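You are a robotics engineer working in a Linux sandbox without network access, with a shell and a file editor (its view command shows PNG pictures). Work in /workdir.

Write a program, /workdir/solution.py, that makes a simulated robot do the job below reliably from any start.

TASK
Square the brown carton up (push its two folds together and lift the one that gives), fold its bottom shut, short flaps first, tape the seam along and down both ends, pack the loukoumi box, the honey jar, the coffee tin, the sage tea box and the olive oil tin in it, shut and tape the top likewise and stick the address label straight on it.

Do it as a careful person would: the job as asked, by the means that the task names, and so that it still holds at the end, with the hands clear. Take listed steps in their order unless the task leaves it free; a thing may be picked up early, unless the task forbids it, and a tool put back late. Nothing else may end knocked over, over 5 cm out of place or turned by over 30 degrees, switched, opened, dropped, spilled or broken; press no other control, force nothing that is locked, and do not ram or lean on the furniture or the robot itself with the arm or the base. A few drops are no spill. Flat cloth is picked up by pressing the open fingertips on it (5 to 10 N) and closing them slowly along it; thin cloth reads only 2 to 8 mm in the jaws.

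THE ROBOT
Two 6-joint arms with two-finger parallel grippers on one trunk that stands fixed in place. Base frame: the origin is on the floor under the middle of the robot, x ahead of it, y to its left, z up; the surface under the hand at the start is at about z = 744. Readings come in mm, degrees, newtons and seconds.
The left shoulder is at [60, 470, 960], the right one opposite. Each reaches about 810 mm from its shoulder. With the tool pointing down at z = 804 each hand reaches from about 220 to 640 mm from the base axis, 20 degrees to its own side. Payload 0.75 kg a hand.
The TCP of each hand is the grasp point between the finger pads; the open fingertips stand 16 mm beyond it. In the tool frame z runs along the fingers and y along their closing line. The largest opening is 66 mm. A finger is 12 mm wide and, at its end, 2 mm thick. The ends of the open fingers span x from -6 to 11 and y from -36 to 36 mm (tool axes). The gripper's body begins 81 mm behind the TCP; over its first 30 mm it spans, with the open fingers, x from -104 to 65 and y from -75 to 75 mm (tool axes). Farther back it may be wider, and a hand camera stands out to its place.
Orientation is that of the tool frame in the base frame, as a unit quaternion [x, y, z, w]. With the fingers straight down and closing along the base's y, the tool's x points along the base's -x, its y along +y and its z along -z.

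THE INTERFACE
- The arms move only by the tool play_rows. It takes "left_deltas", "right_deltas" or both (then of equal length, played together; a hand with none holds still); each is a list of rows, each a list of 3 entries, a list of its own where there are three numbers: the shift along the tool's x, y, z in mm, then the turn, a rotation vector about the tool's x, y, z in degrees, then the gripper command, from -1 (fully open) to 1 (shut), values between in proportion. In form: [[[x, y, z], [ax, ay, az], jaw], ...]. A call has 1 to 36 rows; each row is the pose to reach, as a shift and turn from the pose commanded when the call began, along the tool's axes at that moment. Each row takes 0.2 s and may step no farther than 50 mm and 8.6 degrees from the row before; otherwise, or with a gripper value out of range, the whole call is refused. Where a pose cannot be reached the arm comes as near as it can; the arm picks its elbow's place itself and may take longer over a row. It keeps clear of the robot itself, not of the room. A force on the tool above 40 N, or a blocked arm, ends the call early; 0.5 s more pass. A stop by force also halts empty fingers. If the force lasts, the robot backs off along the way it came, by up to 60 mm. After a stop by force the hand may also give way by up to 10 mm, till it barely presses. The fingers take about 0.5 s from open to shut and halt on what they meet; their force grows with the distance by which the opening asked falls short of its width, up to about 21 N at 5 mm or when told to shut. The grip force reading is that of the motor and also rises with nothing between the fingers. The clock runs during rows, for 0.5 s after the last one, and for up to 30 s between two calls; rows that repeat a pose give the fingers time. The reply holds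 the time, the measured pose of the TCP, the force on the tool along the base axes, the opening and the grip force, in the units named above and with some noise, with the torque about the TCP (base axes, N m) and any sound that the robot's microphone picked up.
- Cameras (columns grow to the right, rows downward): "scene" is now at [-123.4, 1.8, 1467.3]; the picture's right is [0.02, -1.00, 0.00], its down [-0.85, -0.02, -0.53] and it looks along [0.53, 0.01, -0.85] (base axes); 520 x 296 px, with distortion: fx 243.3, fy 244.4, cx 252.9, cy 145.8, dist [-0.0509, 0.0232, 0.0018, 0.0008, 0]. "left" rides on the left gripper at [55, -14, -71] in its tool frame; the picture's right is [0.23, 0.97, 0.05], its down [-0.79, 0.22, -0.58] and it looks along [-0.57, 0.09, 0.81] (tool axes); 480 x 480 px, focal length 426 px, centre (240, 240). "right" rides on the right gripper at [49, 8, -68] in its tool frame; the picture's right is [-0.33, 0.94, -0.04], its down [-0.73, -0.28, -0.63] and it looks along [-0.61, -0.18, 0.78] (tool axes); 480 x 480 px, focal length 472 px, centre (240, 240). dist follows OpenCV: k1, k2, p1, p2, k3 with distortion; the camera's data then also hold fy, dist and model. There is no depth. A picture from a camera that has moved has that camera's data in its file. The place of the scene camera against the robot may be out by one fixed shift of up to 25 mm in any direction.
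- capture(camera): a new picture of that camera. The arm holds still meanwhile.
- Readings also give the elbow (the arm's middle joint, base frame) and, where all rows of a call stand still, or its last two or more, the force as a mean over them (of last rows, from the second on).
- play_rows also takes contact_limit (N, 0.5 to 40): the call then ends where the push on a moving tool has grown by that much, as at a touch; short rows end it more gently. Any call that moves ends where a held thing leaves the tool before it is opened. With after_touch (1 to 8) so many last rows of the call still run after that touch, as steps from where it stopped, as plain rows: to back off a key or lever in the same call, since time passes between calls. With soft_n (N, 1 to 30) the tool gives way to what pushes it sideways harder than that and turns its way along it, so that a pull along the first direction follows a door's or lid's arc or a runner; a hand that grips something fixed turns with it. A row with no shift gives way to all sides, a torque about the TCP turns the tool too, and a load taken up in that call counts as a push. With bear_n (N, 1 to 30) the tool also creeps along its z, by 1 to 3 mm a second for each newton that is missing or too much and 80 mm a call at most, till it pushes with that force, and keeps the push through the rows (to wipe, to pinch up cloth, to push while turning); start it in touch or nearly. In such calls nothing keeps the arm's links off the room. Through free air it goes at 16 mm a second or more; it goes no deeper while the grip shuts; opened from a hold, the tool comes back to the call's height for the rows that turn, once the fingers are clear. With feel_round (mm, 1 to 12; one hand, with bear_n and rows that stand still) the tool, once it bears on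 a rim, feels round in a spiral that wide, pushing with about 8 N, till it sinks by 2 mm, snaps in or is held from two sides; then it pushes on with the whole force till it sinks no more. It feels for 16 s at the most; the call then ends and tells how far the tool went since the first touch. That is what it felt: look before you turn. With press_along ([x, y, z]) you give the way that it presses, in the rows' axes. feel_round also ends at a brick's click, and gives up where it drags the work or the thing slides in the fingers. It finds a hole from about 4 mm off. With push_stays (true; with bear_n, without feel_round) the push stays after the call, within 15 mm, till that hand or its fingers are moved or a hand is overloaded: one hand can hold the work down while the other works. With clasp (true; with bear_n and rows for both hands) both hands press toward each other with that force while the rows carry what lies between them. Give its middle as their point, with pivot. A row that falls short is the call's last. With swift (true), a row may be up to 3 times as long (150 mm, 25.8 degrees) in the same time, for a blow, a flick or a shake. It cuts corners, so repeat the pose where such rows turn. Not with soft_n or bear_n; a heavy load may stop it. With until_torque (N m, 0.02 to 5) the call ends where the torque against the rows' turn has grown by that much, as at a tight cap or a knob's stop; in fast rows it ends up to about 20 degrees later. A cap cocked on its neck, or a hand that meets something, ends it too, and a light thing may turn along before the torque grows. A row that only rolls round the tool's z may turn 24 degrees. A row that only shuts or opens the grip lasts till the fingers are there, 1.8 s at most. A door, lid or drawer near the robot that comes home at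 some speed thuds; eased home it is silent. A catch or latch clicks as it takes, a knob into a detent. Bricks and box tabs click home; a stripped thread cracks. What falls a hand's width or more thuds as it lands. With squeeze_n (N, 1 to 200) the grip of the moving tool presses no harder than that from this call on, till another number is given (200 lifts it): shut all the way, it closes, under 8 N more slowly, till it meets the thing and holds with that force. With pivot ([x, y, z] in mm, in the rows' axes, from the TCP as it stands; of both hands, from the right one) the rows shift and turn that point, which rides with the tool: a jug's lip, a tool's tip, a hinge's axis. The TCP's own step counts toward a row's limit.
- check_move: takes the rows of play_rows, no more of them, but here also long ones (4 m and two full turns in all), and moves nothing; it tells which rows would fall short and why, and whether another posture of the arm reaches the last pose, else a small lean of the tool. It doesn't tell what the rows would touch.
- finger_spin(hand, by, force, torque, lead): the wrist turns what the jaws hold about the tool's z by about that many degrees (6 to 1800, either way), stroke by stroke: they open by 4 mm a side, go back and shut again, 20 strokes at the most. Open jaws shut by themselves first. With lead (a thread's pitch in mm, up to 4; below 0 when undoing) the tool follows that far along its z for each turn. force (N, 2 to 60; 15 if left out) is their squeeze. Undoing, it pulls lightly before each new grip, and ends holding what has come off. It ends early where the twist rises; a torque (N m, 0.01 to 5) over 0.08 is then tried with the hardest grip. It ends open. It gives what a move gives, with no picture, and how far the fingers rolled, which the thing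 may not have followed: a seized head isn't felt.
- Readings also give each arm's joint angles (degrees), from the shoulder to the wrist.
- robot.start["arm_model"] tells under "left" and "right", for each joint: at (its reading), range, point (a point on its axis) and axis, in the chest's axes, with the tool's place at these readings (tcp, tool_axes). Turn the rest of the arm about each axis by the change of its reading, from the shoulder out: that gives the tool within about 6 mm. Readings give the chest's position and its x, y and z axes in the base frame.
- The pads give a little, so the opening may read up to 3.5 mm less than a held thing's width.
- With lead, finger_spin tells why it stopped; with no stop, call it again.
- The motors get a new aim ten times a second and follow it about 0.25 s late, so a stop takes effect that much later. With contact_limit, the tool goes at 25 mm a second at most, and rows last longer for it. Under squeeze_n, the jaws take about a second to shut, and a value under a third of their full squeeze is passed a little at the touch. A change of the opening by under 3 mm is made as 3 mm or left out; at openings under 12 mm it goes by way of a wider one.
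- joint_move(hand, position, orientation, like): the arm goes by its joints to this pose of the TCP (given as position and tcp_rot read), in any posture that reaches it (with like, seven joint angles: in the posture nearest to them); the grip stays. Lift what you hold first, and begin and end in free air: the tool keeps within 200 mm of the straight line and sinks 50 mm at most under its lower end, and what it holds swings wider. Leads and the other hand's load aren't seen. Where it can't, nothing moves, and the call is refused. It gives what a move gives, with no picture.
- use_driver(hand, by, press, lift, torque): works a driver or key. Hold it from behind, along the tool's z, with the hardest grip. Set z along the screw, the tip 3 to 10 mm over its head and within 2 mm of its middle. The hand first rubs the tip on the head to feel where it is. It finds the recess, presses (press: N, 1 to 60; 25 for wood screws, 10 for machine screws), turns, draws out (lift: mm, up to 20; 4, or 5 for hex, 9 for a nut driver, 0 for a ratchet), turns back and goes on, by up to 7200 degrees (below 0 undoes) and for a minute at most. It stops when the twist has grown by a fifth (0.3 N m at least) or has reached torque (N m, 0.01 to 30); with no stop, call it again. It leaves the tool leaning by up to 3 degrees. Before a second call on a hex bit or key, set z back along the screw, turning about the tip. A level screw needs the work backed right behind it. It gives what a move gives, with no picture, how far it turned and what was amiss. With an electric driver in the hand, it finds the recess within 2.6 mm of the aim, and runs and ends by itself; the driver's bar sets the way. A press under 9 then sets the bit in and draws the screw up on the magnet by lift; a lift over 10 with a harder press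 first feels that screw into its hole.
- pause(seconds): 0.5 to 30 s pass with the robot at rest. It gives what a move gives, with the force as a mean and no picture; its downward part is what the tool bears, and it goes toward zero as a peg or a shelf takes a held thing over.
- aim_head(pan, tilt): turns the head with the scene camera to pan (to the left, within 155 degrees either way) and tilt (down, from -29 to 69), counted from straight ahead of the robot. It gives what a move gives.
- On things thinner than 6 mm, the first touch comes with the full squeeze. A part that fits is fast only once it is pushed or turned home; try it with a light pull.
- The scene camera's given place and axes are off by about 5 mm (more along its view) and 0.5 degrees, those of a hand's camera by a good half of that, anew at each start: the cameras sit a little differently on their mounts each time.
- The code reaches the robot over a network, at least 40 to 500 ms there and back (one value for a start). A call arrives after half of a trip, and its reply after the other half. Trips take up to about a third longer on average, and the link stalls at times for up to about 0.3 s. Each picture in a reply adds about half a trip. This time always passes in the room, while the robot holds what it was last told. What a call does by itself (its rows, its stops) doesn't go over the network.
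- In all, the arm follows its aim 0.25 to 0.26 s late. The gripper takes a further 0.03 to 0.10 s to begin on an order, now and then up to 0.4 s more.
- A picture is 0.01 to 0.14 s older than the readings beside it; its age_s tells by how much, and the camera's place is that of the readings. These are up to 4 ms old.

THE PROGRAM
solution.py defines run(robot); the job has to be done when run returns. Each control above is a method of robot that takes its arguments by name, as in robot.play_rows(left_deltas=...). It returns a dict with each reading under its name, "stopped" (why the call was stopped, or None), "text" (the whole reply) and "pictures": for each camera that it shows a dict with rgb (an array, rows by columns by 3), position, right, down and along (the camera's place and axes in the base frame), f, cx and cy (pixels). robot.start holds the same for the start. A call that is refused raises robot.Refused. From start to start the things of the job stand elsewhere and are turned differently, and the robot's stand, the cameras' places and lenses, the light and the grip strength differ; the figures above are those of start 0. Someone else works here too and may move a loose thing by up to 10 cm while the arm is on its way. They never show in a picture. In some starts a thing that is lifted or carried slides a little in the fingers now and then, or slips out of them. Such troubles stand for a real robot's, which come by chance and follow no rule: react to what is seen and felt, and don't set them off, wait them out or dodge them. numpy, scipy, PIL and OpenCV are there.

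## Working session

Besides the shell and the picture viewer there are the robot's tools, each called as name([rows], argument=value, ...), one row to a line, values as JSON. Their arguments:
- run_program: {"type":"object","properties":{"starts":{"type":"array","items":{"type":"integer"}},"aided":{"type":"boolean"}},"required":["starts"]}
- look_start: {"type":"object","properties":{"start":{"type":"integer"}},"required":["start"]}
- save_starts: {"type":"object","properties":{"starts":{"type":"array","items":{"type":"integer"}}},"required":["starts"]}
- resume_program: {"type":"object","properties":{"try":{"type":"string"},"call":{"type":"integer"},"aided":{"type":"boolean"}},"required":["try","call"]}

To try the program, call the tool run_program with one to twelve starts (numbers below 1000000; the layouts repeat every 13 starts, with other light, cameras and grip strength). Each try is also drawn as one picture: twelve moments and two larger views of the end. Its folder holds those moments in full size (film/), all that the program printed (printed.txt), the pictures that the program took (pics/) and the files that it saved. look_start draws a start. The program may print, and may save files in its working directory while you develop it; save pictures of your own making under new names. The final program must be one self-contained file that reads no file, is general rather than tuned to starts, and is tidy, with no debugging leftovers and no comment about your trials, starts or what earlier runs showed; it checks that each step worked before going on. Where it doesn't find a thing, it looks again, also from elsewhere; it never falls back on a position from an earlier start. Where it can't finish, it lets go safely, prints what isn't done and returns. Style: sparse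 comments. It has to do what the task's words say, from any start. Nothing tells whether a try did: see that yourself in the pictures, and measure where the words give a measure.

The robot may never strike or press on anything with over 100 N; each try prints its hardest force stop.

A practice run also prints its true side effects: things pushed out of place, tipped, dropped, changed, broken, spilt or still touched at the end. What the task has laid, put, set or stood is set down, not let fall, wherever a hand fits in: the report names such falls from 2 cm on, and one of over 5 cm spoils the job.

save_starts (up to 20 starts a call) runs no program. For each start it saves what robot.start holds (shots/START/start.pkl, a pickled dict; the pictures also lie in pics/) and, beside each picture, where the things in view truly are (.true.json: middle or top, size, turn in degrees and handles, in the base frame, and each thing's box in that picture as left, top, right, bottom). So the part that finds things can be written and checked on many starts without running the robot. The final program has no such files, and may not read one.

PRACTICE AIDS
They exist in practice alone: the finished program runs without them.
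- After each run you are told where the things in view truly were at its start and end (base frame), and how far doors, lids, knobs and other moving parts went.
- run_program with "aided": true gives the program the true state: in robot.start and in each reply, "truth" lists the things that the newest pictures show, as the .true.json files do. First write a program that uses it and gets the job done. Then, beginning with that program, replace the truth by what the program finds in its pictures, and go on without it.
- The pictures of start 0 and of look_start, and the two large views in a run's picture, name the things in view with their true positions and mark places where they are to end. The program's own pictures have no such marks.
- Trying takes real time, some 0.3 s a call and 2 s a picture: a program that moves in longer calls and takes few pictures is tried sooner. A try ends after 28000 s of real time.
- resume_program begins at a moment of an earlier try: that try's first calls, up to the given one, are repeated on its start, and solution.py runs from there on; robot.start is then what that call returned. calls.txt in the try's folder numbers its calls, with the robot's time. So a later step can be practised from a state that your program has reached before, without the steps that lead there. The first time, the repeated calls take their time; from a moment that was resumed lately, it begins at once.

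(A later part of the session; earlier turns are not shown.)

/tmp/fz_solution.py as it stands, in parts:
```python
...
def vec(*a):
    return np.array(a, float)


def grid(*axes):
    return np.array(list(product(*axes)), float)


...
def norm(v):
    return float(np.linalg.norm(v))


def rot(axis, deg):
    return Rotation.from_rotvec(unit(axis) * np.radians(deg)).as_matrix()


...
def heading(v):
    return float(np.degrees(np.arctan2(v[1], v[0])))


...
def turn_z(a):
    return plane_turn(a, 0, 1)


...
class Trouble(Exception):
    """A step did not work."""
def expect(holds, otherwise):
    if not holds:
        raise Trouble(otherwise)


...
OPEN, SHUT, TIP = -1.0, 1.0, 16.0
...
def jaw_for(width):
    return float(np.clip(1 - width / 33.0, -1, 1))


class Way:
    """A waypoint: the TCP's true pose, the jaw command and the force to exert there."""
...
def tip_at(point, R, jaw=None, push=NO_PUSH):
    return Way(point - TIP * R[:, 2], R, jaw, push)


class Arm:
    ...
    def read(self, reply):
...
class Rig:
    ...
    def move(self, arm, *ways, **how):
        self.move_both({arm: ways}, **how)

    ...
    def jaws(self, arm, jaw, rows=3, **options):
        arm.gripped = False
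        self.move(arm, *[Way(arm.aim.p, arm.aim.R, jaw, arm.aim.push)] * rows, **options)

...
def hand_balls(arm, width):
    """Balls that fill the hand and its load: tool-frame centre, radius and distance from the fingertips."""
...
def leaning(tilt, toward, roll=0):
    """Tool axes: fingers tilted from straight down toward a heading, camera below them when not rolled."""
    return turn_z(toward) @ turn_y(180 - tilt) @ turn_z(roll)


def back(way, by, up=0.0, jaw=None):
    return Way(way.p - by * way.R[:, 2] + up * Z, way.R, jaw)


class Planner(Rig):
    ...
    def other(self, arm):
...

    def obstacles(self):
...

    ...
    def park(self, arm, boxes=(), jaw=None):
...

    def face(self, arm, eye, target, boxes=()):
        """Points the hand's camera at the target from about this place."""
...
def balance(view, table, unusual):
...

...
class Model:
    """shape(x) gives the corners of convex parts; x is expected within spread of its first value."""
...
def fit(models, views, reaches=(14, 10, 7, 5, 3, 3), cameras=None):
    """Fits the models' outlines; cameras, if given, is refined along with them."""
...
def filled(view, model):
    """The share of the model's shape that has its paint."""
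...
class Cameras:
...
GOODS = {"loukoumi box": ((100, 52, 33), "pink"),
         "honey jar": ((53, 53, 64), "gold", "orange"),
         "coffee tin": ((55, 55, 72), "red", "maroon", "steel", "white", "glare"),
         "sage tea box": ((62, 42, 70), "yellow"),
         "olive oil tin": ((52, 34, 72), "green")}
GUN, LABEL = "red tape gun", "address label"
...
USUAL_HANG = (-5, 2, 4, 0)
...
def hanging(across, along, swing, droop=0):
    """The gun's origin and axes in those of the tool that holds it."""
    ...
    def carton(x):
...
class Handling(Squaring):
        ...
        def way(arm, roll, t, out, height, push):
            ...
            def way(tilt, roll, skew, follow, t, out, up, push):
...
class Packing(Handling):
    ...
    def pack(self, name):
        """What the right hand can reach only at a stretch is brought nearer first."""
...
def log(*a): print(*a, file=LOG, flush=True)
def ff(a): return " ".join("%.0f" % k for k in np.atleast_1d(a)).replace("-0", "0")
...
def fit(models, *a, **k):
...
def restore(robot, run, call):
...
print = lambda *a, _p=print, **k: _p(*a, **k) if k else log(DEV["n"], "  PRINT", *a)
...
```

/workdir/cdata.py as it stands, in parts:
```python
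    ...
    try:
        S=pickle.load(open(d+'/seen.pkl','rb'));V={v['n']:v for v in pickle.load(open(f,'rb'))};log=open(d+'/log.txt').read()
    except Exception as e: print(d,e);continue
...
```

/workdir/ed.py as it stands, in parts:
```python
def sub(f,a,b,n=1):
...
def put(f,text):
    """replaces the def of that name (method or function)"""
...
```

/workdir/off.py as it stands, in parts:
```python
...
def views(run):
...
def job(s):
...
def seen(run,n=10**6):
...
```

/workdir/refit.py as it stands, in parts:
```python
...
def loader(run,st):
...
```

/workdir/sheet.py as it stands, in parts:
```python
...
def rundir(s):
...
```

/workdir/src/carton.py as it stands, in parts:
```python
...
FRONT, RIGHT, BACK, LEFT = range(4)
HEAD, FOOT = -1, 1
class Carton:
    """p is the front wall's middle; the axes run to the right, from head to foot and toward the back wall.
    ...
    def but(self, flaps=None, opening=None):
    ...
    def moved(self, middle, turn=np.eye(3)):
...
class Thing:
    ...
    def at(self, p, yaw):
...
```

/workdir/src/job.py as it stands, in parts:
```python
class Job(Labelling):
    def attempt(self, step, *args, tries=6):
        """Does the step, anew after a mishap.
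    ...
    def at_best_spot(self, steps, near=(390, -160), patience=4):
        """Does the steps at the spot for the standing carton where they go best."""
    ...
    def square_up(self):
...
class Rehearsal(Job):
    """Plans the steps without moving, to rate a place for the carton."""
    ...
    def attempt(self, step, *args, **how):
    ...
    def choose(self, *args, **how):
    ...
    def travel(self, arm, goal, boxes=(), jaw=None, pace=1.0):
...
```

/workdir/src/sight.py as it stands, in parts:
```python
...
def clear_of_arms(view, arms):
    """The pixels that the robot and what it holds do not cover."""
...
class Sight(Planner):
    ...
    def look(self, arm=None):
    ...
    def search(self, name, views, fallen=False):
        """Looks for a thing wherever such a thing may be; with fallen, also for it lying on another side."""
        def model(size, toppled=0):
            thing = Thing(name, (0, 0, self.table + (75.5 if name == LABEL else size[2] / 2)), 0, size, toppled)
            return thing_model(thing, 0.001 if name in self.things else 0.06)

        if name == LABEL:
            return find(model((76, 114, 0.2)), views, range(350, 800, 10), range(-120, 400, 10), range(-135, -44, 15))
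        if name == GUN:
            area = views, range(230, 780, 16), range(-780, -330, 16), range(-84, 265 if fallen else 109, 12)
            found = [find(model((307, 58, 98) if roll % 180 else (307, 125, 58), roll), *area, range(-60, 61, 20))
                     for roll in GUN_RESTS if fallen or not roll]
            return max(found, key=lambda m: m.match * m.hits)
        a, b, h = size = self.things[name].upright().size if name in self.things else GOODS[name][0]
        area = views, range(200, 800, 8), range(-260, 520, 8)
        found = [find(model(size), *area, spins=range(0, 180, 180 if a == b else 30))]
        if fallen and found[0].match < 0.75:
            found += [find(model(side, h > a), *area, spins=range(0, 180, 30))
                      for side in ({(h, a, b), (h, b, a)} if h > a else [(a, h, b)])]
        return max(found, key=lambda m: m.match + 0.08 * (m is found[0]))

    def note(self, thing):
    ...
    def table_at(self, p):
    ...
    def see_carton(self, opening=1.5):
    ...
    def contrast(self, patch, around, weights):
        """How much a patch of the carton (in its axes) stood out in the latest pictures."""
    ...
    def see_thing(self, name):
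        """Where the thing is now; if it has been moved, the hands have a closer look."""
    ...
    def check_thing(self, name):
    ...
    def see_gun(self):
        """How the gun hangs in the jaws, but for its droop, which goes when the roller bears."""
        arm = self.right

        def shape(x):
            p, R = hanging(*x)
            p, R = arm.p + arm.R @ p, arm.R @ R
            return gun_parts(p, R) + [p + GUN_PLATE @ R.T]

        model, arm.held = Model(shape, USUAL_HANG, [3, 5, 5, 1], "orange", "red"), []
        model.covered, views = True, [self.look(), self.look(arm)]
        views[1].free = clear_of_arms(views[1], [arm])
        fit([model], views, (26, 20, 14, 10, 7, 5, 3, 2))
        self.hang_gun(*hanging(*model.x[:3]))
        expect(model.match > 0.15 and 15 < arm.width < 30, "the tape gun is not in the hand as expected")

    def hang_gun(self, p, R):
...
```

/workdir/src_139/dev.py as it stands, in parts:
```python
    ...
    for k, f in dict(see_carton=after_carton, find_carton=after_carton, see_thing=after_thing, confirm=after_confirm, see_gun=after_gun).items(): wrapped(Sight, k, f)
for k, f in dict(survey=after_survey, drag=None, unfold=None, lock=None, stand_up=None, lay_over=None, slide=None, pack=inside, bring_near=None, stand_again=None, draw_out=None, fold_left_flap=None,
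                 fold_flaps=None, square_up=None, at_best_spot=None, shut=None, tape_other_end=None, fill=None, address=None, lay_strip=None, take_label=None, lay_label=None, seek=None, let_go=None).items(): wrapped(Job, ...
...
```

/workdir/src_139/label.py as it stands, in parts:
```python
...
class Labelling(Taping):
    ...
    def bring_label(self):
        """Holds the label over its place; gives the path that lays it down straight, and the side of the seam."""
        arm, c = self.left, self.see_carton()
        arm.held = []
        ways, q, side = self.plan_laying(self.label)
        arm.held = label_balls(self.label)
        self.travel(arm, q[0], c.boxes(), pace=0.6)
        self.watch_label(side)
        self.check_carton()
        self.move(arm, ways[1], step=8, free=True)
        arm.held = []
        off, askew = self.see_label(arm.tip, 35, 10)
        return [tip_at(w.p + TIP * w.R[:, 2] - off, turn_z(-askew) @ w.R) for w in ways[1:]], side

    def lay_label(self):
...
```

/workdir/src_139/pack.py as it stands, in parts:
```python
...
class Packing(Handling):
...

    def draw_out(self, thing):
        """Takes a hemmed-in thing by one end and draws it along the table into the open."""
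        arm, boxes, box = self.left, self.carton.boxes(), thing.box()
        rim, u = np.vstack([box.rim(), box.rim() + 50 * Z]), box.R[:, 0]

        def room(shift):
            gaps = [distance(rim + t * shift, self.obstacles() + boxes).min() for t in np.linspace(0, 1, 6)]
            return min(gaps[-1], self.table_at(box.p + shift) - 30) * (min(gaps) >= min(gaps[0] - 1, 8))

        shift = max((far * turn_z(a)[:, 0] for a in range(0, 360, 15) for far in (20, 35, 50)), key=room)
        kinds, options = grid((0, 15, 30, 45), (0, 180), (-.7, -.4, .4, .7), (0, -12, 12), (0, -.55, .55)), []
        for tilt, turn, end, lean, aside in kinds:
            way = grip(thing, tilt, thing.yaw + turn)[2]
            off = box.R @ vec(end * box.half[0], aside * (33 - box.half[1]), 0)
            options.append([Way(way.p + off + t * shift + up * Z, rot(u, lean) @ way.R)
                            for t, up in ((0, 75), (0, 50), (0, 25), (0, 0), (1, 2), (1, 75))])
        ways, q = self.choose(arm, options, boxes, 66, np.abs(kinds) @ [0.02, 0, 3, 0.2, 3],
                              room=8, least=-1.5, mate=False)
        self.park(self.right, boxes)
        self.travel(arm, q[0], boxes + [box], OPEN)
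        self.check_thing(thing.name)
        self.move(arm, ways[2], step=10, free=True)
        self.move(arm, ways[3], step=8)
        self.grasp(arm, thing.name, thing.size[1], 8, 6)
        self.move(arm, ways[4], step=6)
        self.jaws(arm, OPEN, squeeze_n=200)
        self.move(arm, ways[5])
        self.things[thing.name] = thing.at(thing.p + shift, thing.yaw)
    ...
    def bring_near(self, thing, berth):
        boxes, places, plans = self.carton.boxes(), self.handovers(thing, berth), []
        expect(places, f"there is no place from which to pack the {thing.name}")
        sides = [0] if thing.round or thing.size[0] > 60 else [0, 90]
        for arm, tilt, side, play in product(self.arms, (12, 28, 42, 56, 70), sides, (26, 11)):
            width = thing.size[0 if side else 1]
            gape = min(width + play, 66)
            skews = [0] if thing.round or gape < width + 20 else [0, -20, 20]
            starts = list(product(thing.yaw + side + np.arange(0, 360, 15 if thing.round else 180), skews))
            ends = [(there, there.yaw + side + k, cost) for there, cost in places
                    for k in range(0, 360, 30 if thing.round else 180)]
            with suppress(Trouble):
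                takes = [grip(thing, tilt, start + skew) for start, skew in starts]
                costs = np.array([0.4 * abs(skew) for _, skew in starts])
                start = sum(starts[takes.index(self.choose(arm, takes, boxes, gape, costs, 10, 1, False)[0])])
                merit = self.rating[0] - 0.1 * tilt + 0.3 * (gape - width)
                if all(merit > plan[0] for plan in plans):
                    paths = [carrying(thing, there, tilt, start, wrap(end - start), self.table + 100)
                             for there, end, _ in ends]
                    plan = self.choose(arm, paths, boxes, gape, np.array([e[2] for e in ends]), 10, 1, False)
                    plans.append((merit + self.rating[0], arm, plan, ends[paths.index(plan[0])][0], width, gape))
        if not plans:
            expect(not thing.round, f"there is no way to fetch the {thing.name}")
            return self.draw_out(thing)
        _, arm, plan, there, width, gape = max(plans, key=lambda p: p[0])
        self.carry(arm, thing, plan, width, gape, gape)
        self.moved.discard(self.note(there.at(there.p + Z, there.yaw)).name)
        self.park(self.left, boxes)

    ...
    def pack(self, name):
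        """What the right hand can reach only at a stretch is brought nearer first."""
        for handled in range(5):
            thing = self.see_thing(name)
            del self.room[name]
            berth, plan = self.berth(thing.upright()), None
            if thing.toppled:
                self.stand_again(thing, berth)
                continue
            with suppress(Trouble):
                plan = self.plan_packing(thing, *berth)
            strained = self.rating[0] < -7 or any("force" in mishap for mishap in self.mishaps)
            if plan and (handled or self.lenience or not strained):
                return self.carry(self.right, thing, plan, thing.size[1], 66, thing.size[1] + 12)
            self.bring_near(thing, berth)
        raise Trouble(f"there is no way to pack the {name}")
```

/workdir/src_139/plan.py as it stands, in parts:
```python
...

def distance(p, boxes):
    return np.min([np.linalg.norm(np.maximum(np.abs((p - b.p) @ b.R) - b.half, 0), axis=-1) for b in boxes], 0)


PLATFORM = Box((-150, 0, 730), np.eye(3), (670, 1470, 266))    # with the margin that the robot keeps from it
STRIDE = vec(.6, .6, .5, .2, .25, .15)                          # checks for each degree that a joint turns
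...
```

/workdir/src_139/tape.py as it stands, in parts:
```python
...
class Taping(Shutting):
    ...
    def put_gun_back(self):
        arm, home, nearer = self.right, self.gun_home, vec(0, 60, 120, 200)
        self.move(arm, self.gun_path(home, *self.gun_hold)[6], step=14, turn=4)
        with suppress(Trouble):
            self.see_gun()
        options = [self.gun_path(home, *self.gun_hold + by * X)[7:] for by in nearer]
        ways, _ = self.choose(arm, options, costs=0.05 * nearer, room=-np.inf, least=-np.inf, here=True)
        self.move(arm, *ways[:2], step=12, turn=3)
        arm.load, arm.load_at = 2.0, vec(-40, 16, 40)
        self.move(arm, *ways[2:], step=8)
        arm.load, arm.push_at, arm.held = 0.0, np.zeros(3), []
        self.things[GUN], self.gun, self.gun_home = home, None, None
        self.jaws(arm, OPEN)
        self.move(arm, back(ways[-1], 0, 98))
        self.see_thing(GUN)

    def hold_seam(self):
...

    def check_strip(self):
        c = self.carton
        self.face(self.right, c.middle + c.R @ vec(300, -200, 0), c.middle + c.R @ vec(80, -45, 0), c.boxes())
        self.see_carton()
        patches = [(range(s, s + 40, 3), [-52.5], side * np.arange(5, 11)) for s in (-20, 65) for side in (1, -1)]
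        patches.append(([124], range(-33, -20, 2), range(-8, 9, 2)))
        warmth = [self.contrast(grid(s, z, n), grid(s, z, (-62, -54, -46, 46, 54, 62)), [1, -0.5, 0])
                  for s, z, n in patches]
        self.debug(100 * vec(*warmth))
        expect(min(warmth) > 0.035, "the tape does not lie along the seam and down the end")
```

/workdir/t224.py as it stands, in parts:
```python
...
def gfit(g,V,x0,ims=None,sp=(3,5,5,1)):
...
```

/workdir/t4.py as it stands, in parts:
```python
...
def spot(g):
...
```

```bash
cd /workdir && cat > /tmp/x.py <<'E'
import glob,re,numpy as np
D=[]
for f in sorted(glob.glob('runs/11[0-9]_*/log.txt')+glob.glob('runs/12[0-7]_*/log.txt')):
    T=open(f).read();first=None
    for s in re.split(r'\n== (?=\d+ lay_strip)',T)[1:]:
        G=[np.array(list(map(float,l.split()[5:7]))) for l in s.split('\n') if l.startswith('   T ') and 'gun' in l and 'None' not in l.split()[5]]
        if len(G)>=2: first=G[0] if first is None else first;D.append((np.linalg.norm(G[1]-G[0]),np.linalg.norm(G[1]-first),f.split('/')[1]))
print(len(D),np.percentile([d[:2] for d in D],(50,90,97,100),axis=0),sorted(D)[-5:],sorted(D,key=lambda d:d[1])[-12:])
E
python3 /tmp/x.py; cat > /tmp/y.py <<'E'
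from t224 import *
import re
R=[]
for d in sorted(glob.glob('runs/11[2-9]_*/log.txt')+glob.glob('runs/12[0-7]_*/log.txt')):
    r=d.split('/')[1].replace('_start',':');L=[l for l in open(d) if l.startswith('   G ')]
    try: V=views(r);S=pickle.load(open(rundir(r)+'/seen.pkl','rb'))
    except Exception: continue
    for l in L:
        n=int(l.split()[1]);g=Job.__new__(Job);vars(g).update(pickle.loads([s for s in S if s[1]<n][-1][2])[0]);W=[V[n-1],V[n]];g.right.held=[]
        if not hasattr(g,'tints'): break
        for v in W: balance(v,*g.tints[v.hand])
        W[1].free=clear_of_arms(W[1],[g.right]);o=[gfit(g,W,h) for h in (USUAL_HANG,(-5,57,4,0))];f=[float(re.search(r' f(\S+)',s)[1]) for s in o];R.append((round(f[0]/(f[1]+1e-6),2),r,n,*o))
print(len(R),*sorted(R)[:10],sep='\n')
E
PYTHONPATH=. timeout 560 python3 /tmp/y.py
```

```text
164 [[ 0.          0.        ]
 [ 0.          0.        ]
 [ 0.         13.34166406]
 [17.02938637 27.73084925]] [(np.float64(0.0), np.float64(13.341664064126334), '115_start191'), (np.float64(0.0), np.float64(27.730849247724095), '121_start164'), (np.float64(10.04987562112089), np.float64(10.04987562112089), '121_start161'), (np.float64(13.341664064126334), np.float64(13.341664064126334), '115_start191'), (np.float64(17.029386365926403), np.float64(17.029386365926403), '112_start180')] [(np.float64(0.0), np.float64(8.94427190999916), '112_start180'), (np.float64(0.0), np.float64(8.94427190999916), '112_start180'), (np.float64(0.0), np.float64(8.94427190999916), '112_start180'), (np.float64(10.04987562112089), np.float64(10.04987562112089), '121_start161'), (np.float64(0.0), np.float64(10.04987562112089), '121_start161'), (np.float64(0.0), np.float64(10.04987562112089), '121_start161'), (np.float64(13.341664064126334), np.float64(13.341664064126334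), '115_start191'), (np.float64(0.0), np.float64(13.341664064126334), '115_start191'), (np.float64(0.0), np.float64(13.341664064126334), '115_start191'), (np.float64(0.0), np.float64(13.341664064126334), '115_start191'), (np.float64(17.029386365926403), np.float64(17.029386365926403), '112_start180'), (np.float64(0.0), np.float64(27.730849247724095), '121_start164')]Traceback (most recent call last):
  File "/tmp/y.py", line 1, in <module>
    from t224 import *
  File "/workdir/t224.py", line 1, in <module>
    from t227 import *
  File "/workdir/t227.py", line 1, in <module>
    from refit import *
  File "/workdir/refit.py", line 1, in <module>
    from off import *
  File "/workdir/off.py", line 2, in <module>
    from sheet import rundir
  File "/workdir/sheet.py", line 3, in <module>
    import sys,glob,cv2,numpy as np,os,pickle
ModuleNotFoundError: No module named 'cv2'
```

```bash
cd /workdir && cp /tmp/y.py t224b.py && timeout 560 python3 t224b.py
```

```text
378
(0.55, '119:197', 161, '0.05/160 -3 7 13 f0.28 r0.26', '0.12/157 -3 50 26 f0.51 r0.26')
(0.89, '119:193', 289, '0.76/180 -4 4 0 f0.73 r0.89', '0.49/193 -2 30 -11 f0.82 r0.89')
(0.93, '112:185', 595, '0.53/136 -9 3 11 f0.90 r0.96', '0.14/181 -2 52 12 f0.97 r0.96')
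(0.94, '112:183', 159, '0.85/174 -4 3 -2 f0.84 r0.98', '0.53/205 0 28 -12 f0.89 r0.98')
(0.95, '112:185', 195, '0.45/122 -5 1 8 f0.91 r0.97', '0.14/186 -5 49 12 f0.96 r0.97')
(0.95, '115:191', 169, '0.36/215 17 5 1 f0.87 r0.89', '0.15/179 0 48 2 f0.92 r0.89')
(0.95, '119:193', 577, '0.78/181 -4 4 0 f0.74 r0.89', '0.65/189 -3 12 -5 f0.78 r0.89')
(0.95, '121:164', 171, '0.82/194 22 0 4 f0.72 r0.48', '0.24/221 14 44 -2 f0.76 r0.48')
(0.96, '112:185', 271, '0.42/124 -5 1 8 f0.92 r0.98', '0.13/180 -2 52 11 f0.96 r0.98')
(0.96, '119:193', 660, '0.76/182 -3 3 -1 f0.74 r0.89', '0.72/185 -3 9 -4 f0.77 r0.89')
```

```bash
cd /workdir && cat > x.py <<'E'
from ed import *
put('plan','''
def distance(p, boxes):
    beyond = np.array([np.abs((p - b.p) @ b.R) - b.half for b in boxes])
    return (np.linalg.norm(np.maximum(beyond, 0), axis=-1) + np.minimum(beyond.max(-1), 0)).min(0)
''')
sub('sight','''        model, arm.held = Model(shape, USUAL_HANG, [3, 5, 5, 1], "orange", "red"), []
        model.covered, views = True, [self.look(), self.look(arm)]
        views[1].free = clear_of_arms(views[1], [arm])
        fit([model], views, (26, 20, 14, 10, 7, 5, 3, 2))
        self.hang_gun(*hanging(*model.x[:3]))
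        expect(model.match > 0.15 and 15 < arm.width < 30, "the tape gun is not in the hand as expected")
''','''        arm.held = []
        views = [self.look(), self.look(arm)]
        views[1].free = clear_of_arms(views[1], [arm])
        usual, slid = (Model(shape, vec(0, by, 0, 0) + USUAL_HANG, [3, 5, 5, 1], "orange", "red") for by in (0, 55))
        for model in usual, slid:
            model.covered = True
            fit([model], views, (26, 20, 14, 10, 7, 5, 3, 2))
        model = usual if filled(views[1], usual) > 0.72 * filled(views[1], slid) else slid
        self.hang_gun(*hanging(*model.x[:3]))
        expect(model.match > 0.15 and model.x[1] < 30 and 15 < arm.width < 30, "the tape gun has slipped in the hand")
''')
sub('sight','''            area = views, range(230, 780, 16), range(-780, -330, 16), range(-84, 265 if fallen else 109, 12)
''','''            left, turned = (-100, 265) if fallen else (-330, 109)
            area = views, range(230, 780, 16), range(-780, left, 16), range(-84, turned, 12)
''')
sub('tape','''        self.things[GUN], self.gun, self.gun_home = home, None, None
        self.jaws(arm, OPEN)
        self.move(arm, back(ways[-1], 0, 98))
        self.see_thing(GUN)
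''','''        self.things[GUN], self.gun = home, None
        self.jaws(arm, OPEN)
        self.move(arm, back(ways[-1], 0, 98))
        gun = self.see_thing(GUN)
        expect(norm(gun.p - home.p) < 35 and not gun.toppled, "the tape gun is not back in its place")
        self.gun_home = None
''')
put('tape','''
    def check_strip(self):
        """Looks from elsewhere too, as the fingers may hide a part of it."""
        c, warmth = self.carton, 0
        patches = [(range(s, s + 40, 3), [-52.5], side * np.arange(5, 11)) for s in (-20, 65) for side in (1, -1)]
        patches.append(([124], range(-33, -20, 2), range(-8, 9, 2)))
        for sight in ((300, -200), (80, -45)), ((320, -160), (124, -26)), ((260, -230), (110, -40)):
            self.face(self.right, *(c.middle + c.R @ vec(*at, 0) for at in sight), c.boxes())
            self.see_carton()
            warmth = np.maximum(warmth, [self.contrast(grid(s, z, n), grid(s, z, (-62, -54, -46, 46, 54, 62)),
                                                       [1, -0.5, 0]) for s, z, n in patches])
            self.debug(100 * warmth)
            if min(warmth) > 0.035:
                return
        raise Trouble("the tape does not lie along the seam and down the end")
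''')
sub('pack','''    def draw_out(self, thing):
        """Takes a hemmed-in thing by one end and draws it along the table into the open."""
        arm, boxes, box = self.left, self.carton.boxes(), thing.box()
        rim, u = np.vstack([box.rim(), box.rim() + 50 * Z]), box.R[:, 0]

        def room(shift):
            gaps = [distance(rim + t * shift, self.obstacles() + boxes).min() for t in np.linspace(0, 1, 6)]
            return min(gaps[-1], self.table_at(box.p + shift) - 30) * (min(gaps) >= min(gaps[0] - 1, 8))

        shift = max((far * turn_z(a)[:, 0] for a in range(0, 360, 15) for far in (20, 35, 50)), key=room)
''','''    def gaps_after(self, box, shift):
        """The gaps around a thing that is slid so far; none if it meets something on the way."""
        rims = np.vstack([box.rim(), box.rim() + 50 * Z]) + np.linspace(0 * shift, shift, 8)[:, None]
        gaps = distance(rims, self.obstacles() + self.carton.boxes())
        return np.minimum(gaps[-1], self.table_at(box.p + shift) - 30) * (gaps.min() >= min(gaps[0].min() - 1, 8))

    def push_out(self, thing):
        """Pushes a thing into the open, with two fingertips at its foot."""
        boxes, box, options, costs, plans = self.carton.boxes(), thing.box(), [], [], []
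        for side, skew in product(range(0, 360, 45 if thing.round else 90), (0, -14, 14)):
            u, half = turn_z(thing.yaw + side + skew)[:, 0], thing.size[side // 90 % 2] / 2
            room, far = max((np.minimum(self.gaps_after(box, far * u), 35).mean() - far / 50, far)
                            for far in range(50, 131, 20))
            for tilt, lean, roll in product((25, 40, 55), range(-30, 31, 10), (0, 180)) if room > 15 else ():
                options.append([tip_at(vec(*box.p[:2], self.table + 13 + up) + (s - half) * u,
                                       rot(u, lean) @ leaning(tilt, heading(u), roll))
                                for s, up in ((-20, 110), (-20, 50), (-16, 0), (far / 2, 0), (far, 0), (far - 20, 0),
                                              (-16, 0), (-20, 110))])
                costs.append(35 - room + 0.2 * abs(skew) + 0.05 * abs(lean))
        for arm in self.arms:
            with suppress(Trouble):
                plan = self.choose(arm, options, boxes, 22, np.array(costs), room=8, least=0, mate=False)
                plans.append((self.rating[0], arm, *plan))
        expect(plans, f"there is no way to fetch the {thing.name}")
        _, arm, ways, q = max(plans, key=lambda plan: plan[0])
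        self.park(self.other(arm), boxes + [box])
        self.travel(arm, q[0], boxes + [box], jaw_for(22))
        self.check_thing(thing.name)
        self.moved.add(thing.name)
        self.move(arm, ways[1], step=10, free=True)
        self.move(arm, *ways[2:], step=8)

    def bring_out(self, thing):
        plan = None
        with suppress(Trouble):
            plan = not thing.round and self.plan_drawing(thing)
        return self.draw_out(thing, *plan) if plan else self.push_out(thing)

    def plan_drawing(self, thing):
        box = thing.box()
        shift = max((far * turn_z(a)[:, 0] for a in range(0, 360, 15) for far in (20, 35, 50)),
                    key=lambda shift: self.gaps_after(box, shift).min())
''')
sub('pack','rot(u, lean) @ way.R)','rot(box.R[:, 0], lean) @ way.R)')
sub('pack','''        ways, q = self.choose(arm, options, boxes, 66, np.abs(kinds) @ [0.02, 0, 3, 0.2, 3],
                              room=8, least=-1.5, mate=False)
        self.park(self.right, boxes)
''','''        return shift, *self.choose(self.left, options, self.carton.boxes(), 66, np.abs(kinds) @ [0.02, 0, 3, 0.2, 3],
                                   room=8, least=-1.5, mate=False)

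    def draw_out(self, thing, shift, ways, q):
        """Takes a hemmed-in thing by one end and draws it along the table into the open."""
        arm, boxes, box = self.left, self.carton.boxes(), thing.box()
        self.park(self.right, boxes)
''')
sub('pack','''            expect(not thing.round, f"there is no way to fetch the {thing.name}")
            return self.draw_out(thing)''','''            return self.bring_out(thing)''')
sub('pack','''        if not plans:
            return self.draw_out(thing)''','''        if not plans:
            return self.bring_out(thing)''')
sub('pack','for handled in range(5):','for handled in range(6):')
sub('dev','draw_out=None,','draw_out=None, push_out=None,')
E
python3 x.py; cat > t228.py <<'E'
from refit import *
g,V,ld=loader(140,228);del g.tour,g.call,g.park,g.jump
t=g.things['loukoumi box'];print(t.p,t.yaw,t.size,g.things[LABEL].p,g.things[LABEL].yaw,g.table)
for k in GOODS: print(k,g.things[k].p)
pickle.dump({k:v for k,v in vars(g).items() if k!='robot'},open('/tmp/g228.pkl','wb'))
E
python3 t228.py; grep -c . runs/140_start228/calls.txt; cat runs/140_start228/printed.txt | cut -c1-150; python3 pp.py 140:228 l 280 380
```

```text
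[460.6 -12.6 762.3] 76.58230751576276 [104.3  54.3  35. ] [565.9  30.4 820.1] -101.60344166479449 745.2435020878828
loukoumi box [460.6 -12.6 762.3]
honey jar [344.1 137.5 777.1]
coffee tin [450.9 250.5 783.7]
sage tea box [356.5 227.  780.8]
olive oil tin [519.3 188.3 783.5]
419
Once more, as there is no room to work on the carton.
Once more, as there is no room to work on the carton.
Once more, as there is no room to work on the carton.
Once more, as there is no room for the left hand (-8 mm).
Once more, as there is no room for the left hand (-8 mm).
Once more, as there is no room for the left hand (-8 mm).
Once more, as a move ended early (stopped in row 5 (left hand): the force on the tool passed its limit at 50 N (the readings are from after the stop))
Once more, as a move ended early (stopped in row 5 (left hand): the force on the tool passed its limit at 48 N (the readings are from after the stop))
Stopped, as a move ended early (stopped in row 2 (left hand): the force on the tool passed its limit at 66 N (the readings are from after the stop)). 
283l@700 285r@707 288s@717 293l@738 295r@746 299s@763 303l@778 305r@785 308s@797 310s@809 315s@826 316r@826 319s@829 320r@829 321s@829 322r@829 324s@833 326l@838 328l@841 333l@853 335r@859 338s@868 339s@870 340s@870 344l@878 347r@886 351s@898 352s@900 353s@901 358l@911 360r@917 364s@929 365s@932 366s@932 368s@937 369l@937 379l@957
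```

```bash
cd /workdir && cat > x.py <<'E'
from ed import *
sub('pack','''        self.moved.add(thing.name)
        self.move(arm, ways[1], step=10, free=True)
        self.move(arm, *ways[2:], step=8)
''','''        self.moved.add(thing.name)
        self.move(arm, ways[1], step=10, free=True)
        self.move(arm, *ways[2:], step=8)
        self.note(thing.at(thing.p + 2 * (ways[4].p - ways[3].p), thing.yaw))
''')
E
python3 x.py; python3 pp.py 140:228 l 55 100; Z=0.6 AT='[440,0,780]' python3 pp.py 140:228 5 0.6 59 63 66 71 82; cat > t228.py <<'E'
from off import *
import time
g=Job.__new__(Job);vars(g).update(pickle.load(open('/tmp/g228.pkl','rb')));g.gun_home=None
t=g.things['loukoumi box'];g.note(t.at(vec(504,55,t.p[2]),-104));print(distance(g.things[t.name].box().rim(),g.room['feeder']).min())
c=Carton(vec(0,0,0),turn_z(-92)@rot(X,-90),90,{(w,e):90*(e==FOOT) for w in range(4) for e in (HEAD,FOOT)});c=c.moved(vec(420,-230,g.table+52.5));print(c.R,c.yaw)
for k in 'push_out draw_out bring_near carry'.split():
    def w(k=k,old=getattr(Job,k)):
        def f(s,*a):
            t0=time.time();print('>',k,s.things[t.name].p);r=old(s,*a);print('<',k,s.things[t.name].p,s.rating,ff(s.left.aim.R[:,2]*100),'%.0fs'%(time.time()-t0));return r
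        setattr(Job,k,f)
    w()
r=Rehearsal(g,c);r.pack(t.name)
E
python3 t228.py
```

```text
55r@123 57r@126 59s@129 64s@184 67s@195 68r@195 71s@203 82s@223 83l@224 86s@233 87l@233 88r@233 92s@253 93l@253 94r@253 97s@270
3.7744600224499942
[[-0.  0.  1.]
 [-1. -0. -0.]
 [ 0. -1.  0.]] -92.0
> bring_near [504.   55.  762.3]
> push_out [504.   55.  762.3]Traceback (most recent call last):
  File "/workdir/t228.py", line 12, in <module>
    r=Rehearsal(g,c);r.pack(t.name)
                     ~~~~~~^^^^^^^^
  File "<string>", line 230, in pack
  File "/workdir/t228.py", line 9, in f
    t0=time.time();print('>',k,s.things[t.name].p);r=old(s,*a);print('<',k,s.things[t.name].p,s.rating,ff(s.left.aim.R[:,2]*100),'%.0fs'%(time.time()-t0));return r
                                                     ~~~^^^^^^
  File "<string>", line 193, in bring_near
  File "<string>", line 140, in bring_out
  File "/workdir/t228.py", line 9, in f
    t0=time.time();print('>',k,s.things[t.name].p);r=old(s,*a);print('<',k,s.things[t.name].p,s.rating,ff(s.left.aim.R[:,2]*100),'%.0fs'%(time.time()-t0));return r
                                                     ~~~^^^^^^
  File "<string>", line 126, in push_out
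  File "<string>", line 11, in expect
off.Trouble: there is no way to fetch the loukoumi box
```

View /workdir/v/a.png

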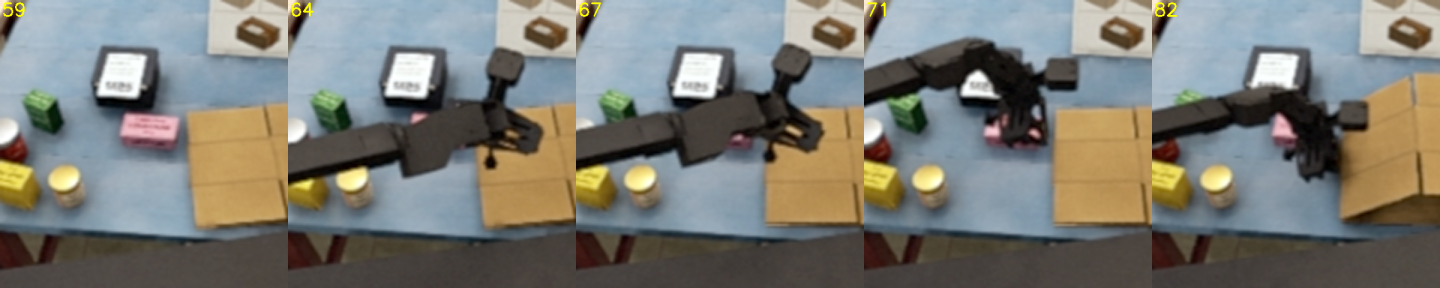

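```bash
cd /workdir && sed -i '$d' t228.py && cp t228.py t228b.py && cat >> t228b.py <<'E'
r=Rehearsal(g,c);th=r.things[t.name];del r.room[t.name];why()
for side,skew in product((0,90,180,270),(0,-14,14)):
    u=turn_z(th.yaw+side+skew)[:,0];print(side,skew,[round(np.minimum(r.gaps_after(th.box(),far*u),35).mean()) for far in range(50,131,20)])
print(tr(lambda:r.push_out(th)),WHY,g.room['feeder'][0].p)
E
echo 'r=Rehearsal(g,c);r.pack(t.name)' >> t228.py; python3 t228b.py
```

```text
3.7744600224499942
[[-0.  0.  1.]
 [-1. -0. -0.]
 [ 0. -1.  0.]] -92.0
0 0 [25, 27, 27, 0, 0]
0 -14 [28, 31, 32, 30, 0]
0 14 [0, 0, 0, 0, 0]
90 0 [0, 0, 0, 0, 0]
90 -14 [0, 0, 0, 0, 0]
90 14 [0, 0, 0, 0, 0]
180 0 [21, 0, 0, 0, 0]
180 -14 [0, 0, 0, 0, 0]
180 14 [0, 0, 0, 0, 0]
270 0 [35, 35, 35, 32, 0]
270 -14 [35, 35, 35, 32, 0]
270 14 [35, 35, 35, 33, 32]
> push_out [504.   55.  762.3]
l oliv -10 2 29 / r 10 -5 0 52 [('l', 'oliv', -10, 2, 29), ('r', '10', -5, 0, 52)] [590.9  25.3 781.6]
```

```bash
cd /workdir && cat > x.py <<'E'
from ed import *
sub('pack','min(gaps[0].min() - 1, 8))','min(gaps[0].min() - 3, 8))')
sub('pack','''            for tilt, lean, roll in product((25, 40, 55), range(-30, 31, 10), (0, 180)) if room > 15 else ():
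''','''            tilts = (25, 40, 55) if thing.size[2] > half else (0, 12, 25, 45)
            for tilt, lean, roll in product(tilts, range(-30, 31, 10), (0, 180)) if room > 15 else ():
''')
E
python3 x.py; python3 t228.py 2>&1 | tail -12
```

```text
  File "<string>", line 231, in pack
  File "/workdir/t228.py", line 9, in f
    t0=time.time();print('>',k,s.things[t.name].p);r=old(s,*a);print('<',k,s.things[t.name].p,s.rating,ff(s.left.aim.R[:,2]*100),'%.0fs'%(time.time()-t0));return r
                                                     ~~~^^^^^^
  File "<string>", line 194, in bring_near
  File "<string>", line 141, in bring_out
  File "/workdir/t228.py", line 9, in f
    t0=time.time();print('>',k,s.things[t.name].p);r=old(s,*a);print('<',k,s.things[t.name].p,s.rating,ff(s.left.aim.R[:,2]*100),'%.0fs'%(time.time()-t0));return r
                                                     ~~~^^^^^^
  File "<string>", line 127, in push_out
  File "<string>", line 11, in expect
off.Trouble: there is no way to fetch the loukoumi box
```

```bash
cd /workdir && python3 t228.py 2>&1 | grep '^[<>]'; python3 t228b.py | tail -9; python3 - <<'E'
from off import *
g=Job.__new__(Job);vars(g).update(pickle.load(open('/tmp/g228.pkl','rb')));t=g.things['olive oil tin'];print(t.size,t.yaw,len(hand_balls(g.left,22)))
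E
```

```text
> bring_near [504.   55.  762.3]
> push_out [504.   55.  762.3]
< push_out [487.1 -12.9 762.3] (np.float64(-15.776114203277446), np.float64(5.501555442810059)) 49 -12 -87 0s
< bring_near [487.1 -12.9 762.3] (np.float64(-15.776114203277446), np.float64(5.501555442810059)) 49 -12 -87 1s
> bring_near [487.1 -12.9 762.3]
> push_out [487.1 -12.9 762.3]
180 0 [21, 0, 0, 0, 0]
180 -14 [0, 0, 0, 0, 0]
180 14 [24, 0, 0, 0, 0]
270 0 [35, 35, 35, 32, 0]
270 -14 [35, 35, 35, 32, 0]
270 14 [35, 35, 35, 33, 32]
> push_out [504.   55.  762.3]
< push_out [487.1 -12.9 762.3] (np.float64(-15.776114203277446), np.float64(5.501555442810059)) 49 -12 -87 0s
ok [('r', '10', -5, 0, 52)] [590.9  25.3 781.6]
[55.6 36.8 77.3] 57.343639283427294 54
```

```bash
cd /workdir && sed -i 's|.mean() - far / 50, far)|.mean() - far / 150, far)|' src/pack.py && cat > fz2.py <<'E'
from off import *
import time
F=open("/workdir/cal/fuzz.txt").read().split();ST=[pickle.load(open(f,'rb'))[61] for f in F];TRACE=[]
for k in 'push_out draw_out fill'.split():
    def w(k=k,old=getattr(Job,k)):
        def f(s,*a): TRACE.append(k[0]);return old(s,*a)
        setattr(Job,k,f)
    w()
def case(seed):
    r=np.random.default_rng(seed);n=0
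    while True:
        i=r.integers(len(F));g=Job.__new__(Job);vars(g).update(pickle.loads(ST[i])[0]);g.gun_home=None
        name=r.choice([*GOODS]);t=g.things[name];del g.room[name]
        p=t.p+r.uniform(50,100)*turn_z(r.uniform(0,360))[:,0];k=t.at(p,t.yaw);gap=distance(k.box().rim(),g.obstacles()).min()
        if gap<3 or distance(k.box().rim()*[1,1,0]+g.table*Z,g.carton.boxes()).min()<3 or g.table_at(p)<30: continue
        n+=1
        if gap<22: g.note(k);break
    c=Carton(vec(0,0,0),turn_z(-92)@rot(X,-90),90,{(w,e):90*(e==FOOT) for w in range(4) for e in (HEAD,FOOT)});g.carton=c.moved(vec(420,-230,g.table+52.5))
    return g,name,f"{seed} n{n} {F[i].split('/')[-2]} {name[:4]} {ff(p[:2])} gap {gap:.0f}"
if __name__=='__main__':
  for seed in range(int(sys.argv[1]),int(sys.argv[2])):
    g,name,s=case(seed);TRACE.clear();t0=time.time()
    def steps(job,spot):
        if job is g: return
        TRACE.append('|');job.carton=job.carton.moved(vec(*spot[:2],job.table+52.5))
        for k in GOODS:
            if k==name: return job.pack(k)
            del job.room[k]
    g.attempt=lambda f,*a:f(*a);g.lenience=g.whim=0
    try: g.at_best_spot(steps,(420,-230),1);res='ok'
    except Trouble: res='FAIL'
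    print(s,res,''.join(TRACE),'%.0fs'%(time.time()-t0),flush=True)
E
export OMP_NUM_THREADS=1 OPENBLAS_NUM_THREADS=1; (timeout 400 python3 fz2.py 0 60 > /tmp/a1.txt 2>&1 & timeout 400 python3 fz2.py 60 120 > /tmp/a2.txt 2>&1; wait); cat /tmp/a[12].txt | awk '{n+=substr($2,2)} END {print NR, n}'; cat /tmp/a[12].txt | grep -v 'ok | '
```

```text
120 389
1 n8 119_start193 sage 427 97 gap 8 ok |d 2s
8 n2 119_start193 sage 427 94 gap 11 ok |d 2s
12 n2 115_start190 louk 346 157 gap 16 ok |d 1s
15 n1 115_start190 louk 385 152 gap 18 ok |d 2s
44 n1 119_start199 louk 371 135 gap 4 ok |d 2s
55 n2 119_start195 oliv 597 137 gap 8 FAIL |p|p|p|p|p|p|p|p|p|p 8s
66 n2 115_start190 louk 349 176 gap 4 ok |d 2s
94 n2 119_start195 louk 358 166 gap 11 ok |d 2s
99 n1 121_start169 oliv 601 108 gap 7 FAIL |p|p|p|p|p|p|p|p|p|p 8s
107 n11 115_start186 coff 698 80 gap 8 FAIL |p|p|p|p|p|p|p|p|p|p 7s
114 n5 119_start197 louk 471 45 gap 3 ok |d 1s
115 n9 115_start192 oliv 700 210 gap 7 FAIL |p|p|p|p|p|p|p|p|p|p 8s
117 n6 119_start198 sage 636 47 gap 11 FAIL |p|p|p|p|p|p|p|p|p|p 7s
```

```bash
cd /workdir && cat > e3.py <<'E'
def adopt(robot,run,call):
    g=restore(robot,run,call)
    for a in g.arms: a.aim,a.aim_q,a.adrift,a.sent=Way(a.p,a.R,jaw_for(a.width)),a.true_q,True,a.told
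    return g
def main(robot):
    g=adopt(robot,'142_start227',118);g.carton=g.carton.but({(LEFT,HEAD):36},81);first=[1]
    def step():
        if first: first.pop();raise Trouble('test')
        g.square_up()
    g.attempt(step)
    return g
E
./mk e3.py
```

```text
(no output)
```

resume_program(try="140_start227", call=93, aided=true)

```text
start 227: the program ran to its end; ended at 968 s after 212 calls; force stops 3, the hardest at 40 N; side effects: none; picture: runs/143_start227/film.png
truly, at the start (base frame, mm): loukoumi box middle [293.0, 139.0, 747.0], turned 126.0 degrees; brown carton inside top [270.0, -165.0, 815.0], turned -110.0 degrees; honey jar middle [382.0, 77.0, 762.0], turned 154.0 degrees; coffee tin middle [436.0, 216.0, 765.0], turned 58.0 degrees; sage tea box middle [415.0, 337.0, 764.0], turned 27.0 degrees; olive oil tin middle [314.0, 350.0, 765.0], turned -105.0 degrees; address label middle [579.0, 48.0, 806.0], turned -64.0 degrees; brown carton left wall middle [326.0, -142.0, 740.0], turned to 2.0 degrees (shut 90.0, open 0.0); brown carton left bottom flap middle [244.0, -113.0, 740.0], turned to 0.0 degrees (shut 90.0, open 0.0); brown carton left top flap middle [408.0, -172.0, 740.0], turned to 0.0 degrees (shut 90.0, open 0.0); label feeder middle [602.0, 59.0, 769.0], turned -64.0 degrees; brown carton front top flap middle [398.0, -211.0, 733.0], turned to 0.0 degrees (shut 90.0, open 0.0); brown carton back wall middle [258.0, -330.0, 742.0], turned to 178.0 degrees (shut 90.0, open 0.0); brown carton back bottom flap middle [172.0, -299.0, 742.0], turned to 0.0 degrees (shut 90.0, open 0.0); brown carton back top flap middle [344.0, -361.0, 742.0], turned to 0.0 degrees (shut 90.0, open 0.0)
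truly, at the end (base frame, mm): loukoumi box middle [293.0, 139.0, 747.0], turned 126.0 degrees; brown carton inside top [373.0, -86.0, 816.0], turned -97.0 degrees; honey jar middle [447.0, 121.0, 762.0], turned 96.0 degrees; coffee tin middle [436.0, 216.0, 765.0], turned 58.0 degrees; sage tea box middle [415.0, 337.0, 764.0], turned 27.0 degrees; olive oil tin middle [314.0, 350.0, 765.0], turned -105.0 degrees; address label middle [579.0, 48.0, 806.0], turned -64.0 degrees; brown carton left bottom flap middle [337.0, -26.0, 784.0], turned to 4.2 degrees (shut 90.0, open 0.0); brown carton left wall middle [424.0, -35.0, 785.0], turned to 36.4 degrees (shut 90.0, open 0.0); brown carton front bottom flap middle [325.0, -80.0, 734.0], turned to -1.9 degrees (shut 90.0, open 0.0); brown carton back wall middle [401.0, -219.0, 833.0], turned to 143.6 degrees (shut 90.0, open 0.0); brown carton back bottom flap middle [311.0, -207.0, 834.0], turned to 0.1 degrees (shut 90.0, open 0.0); brown carton right wall middle [393.0, -275.0, 782.0], turned to 36.4 degrees (shut 90.0, open 0.0); brown carton right bottom flap middle [307.0, -264.0, 783.0], turned to -0.0 degrees (shut 90.0, open 0.0); brown carton back top flap middle [492.0, -230.0, 831.0], turned to -0.1 degrees (shut 90.0, open 0.0); brown carton left top flap middle [511.0, -45.0, 784.0], turned to -0.6 degrees (shut 90.0, open 0.0)
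truly, parts that move: brown carton left wall turns from 90 (shut) to 0 (open) degrees: 2 at the start, 2 to 113.2 on the way, 36.4 at the end; brown carton left bottom flap turns from 90 (shut) to 0 (open) degrees: 0 at the start, 0 to 14.2 on the way, 4.2 at the end; brown carton left top flap turns from 90 (shut) to 0 (open) degrees: 0 at the start, -1.3 to 0.1 on the way, -0.6 at the end; brown carton front top flap turns from 90 (shut) to 0 (open) degrees: 0 at the start, 0 to 1.2 on the way, 1 at the end; brown carton back wall turns from 90 (shut) to 0 (open) degrees: 178 at the start, 66.8 to 178 on the way, 143.6 at the end; brown carton back bottom flap turns from 90 (shut) to 0 (open) degrees: 0 at the start, 0 to 0.1 on the way, 0.1 at the end; brown carton back top flap turns from 90 (shut) to 0 (open) degrees: 0 at the start, -0.1 to 0.1 on the way, -0.1 at the end; brown carton right bottom flap turns from 90 (shut) to 0 (open) degrees: -0 at the start, -0 to -0 on the way, -0 at the end
```

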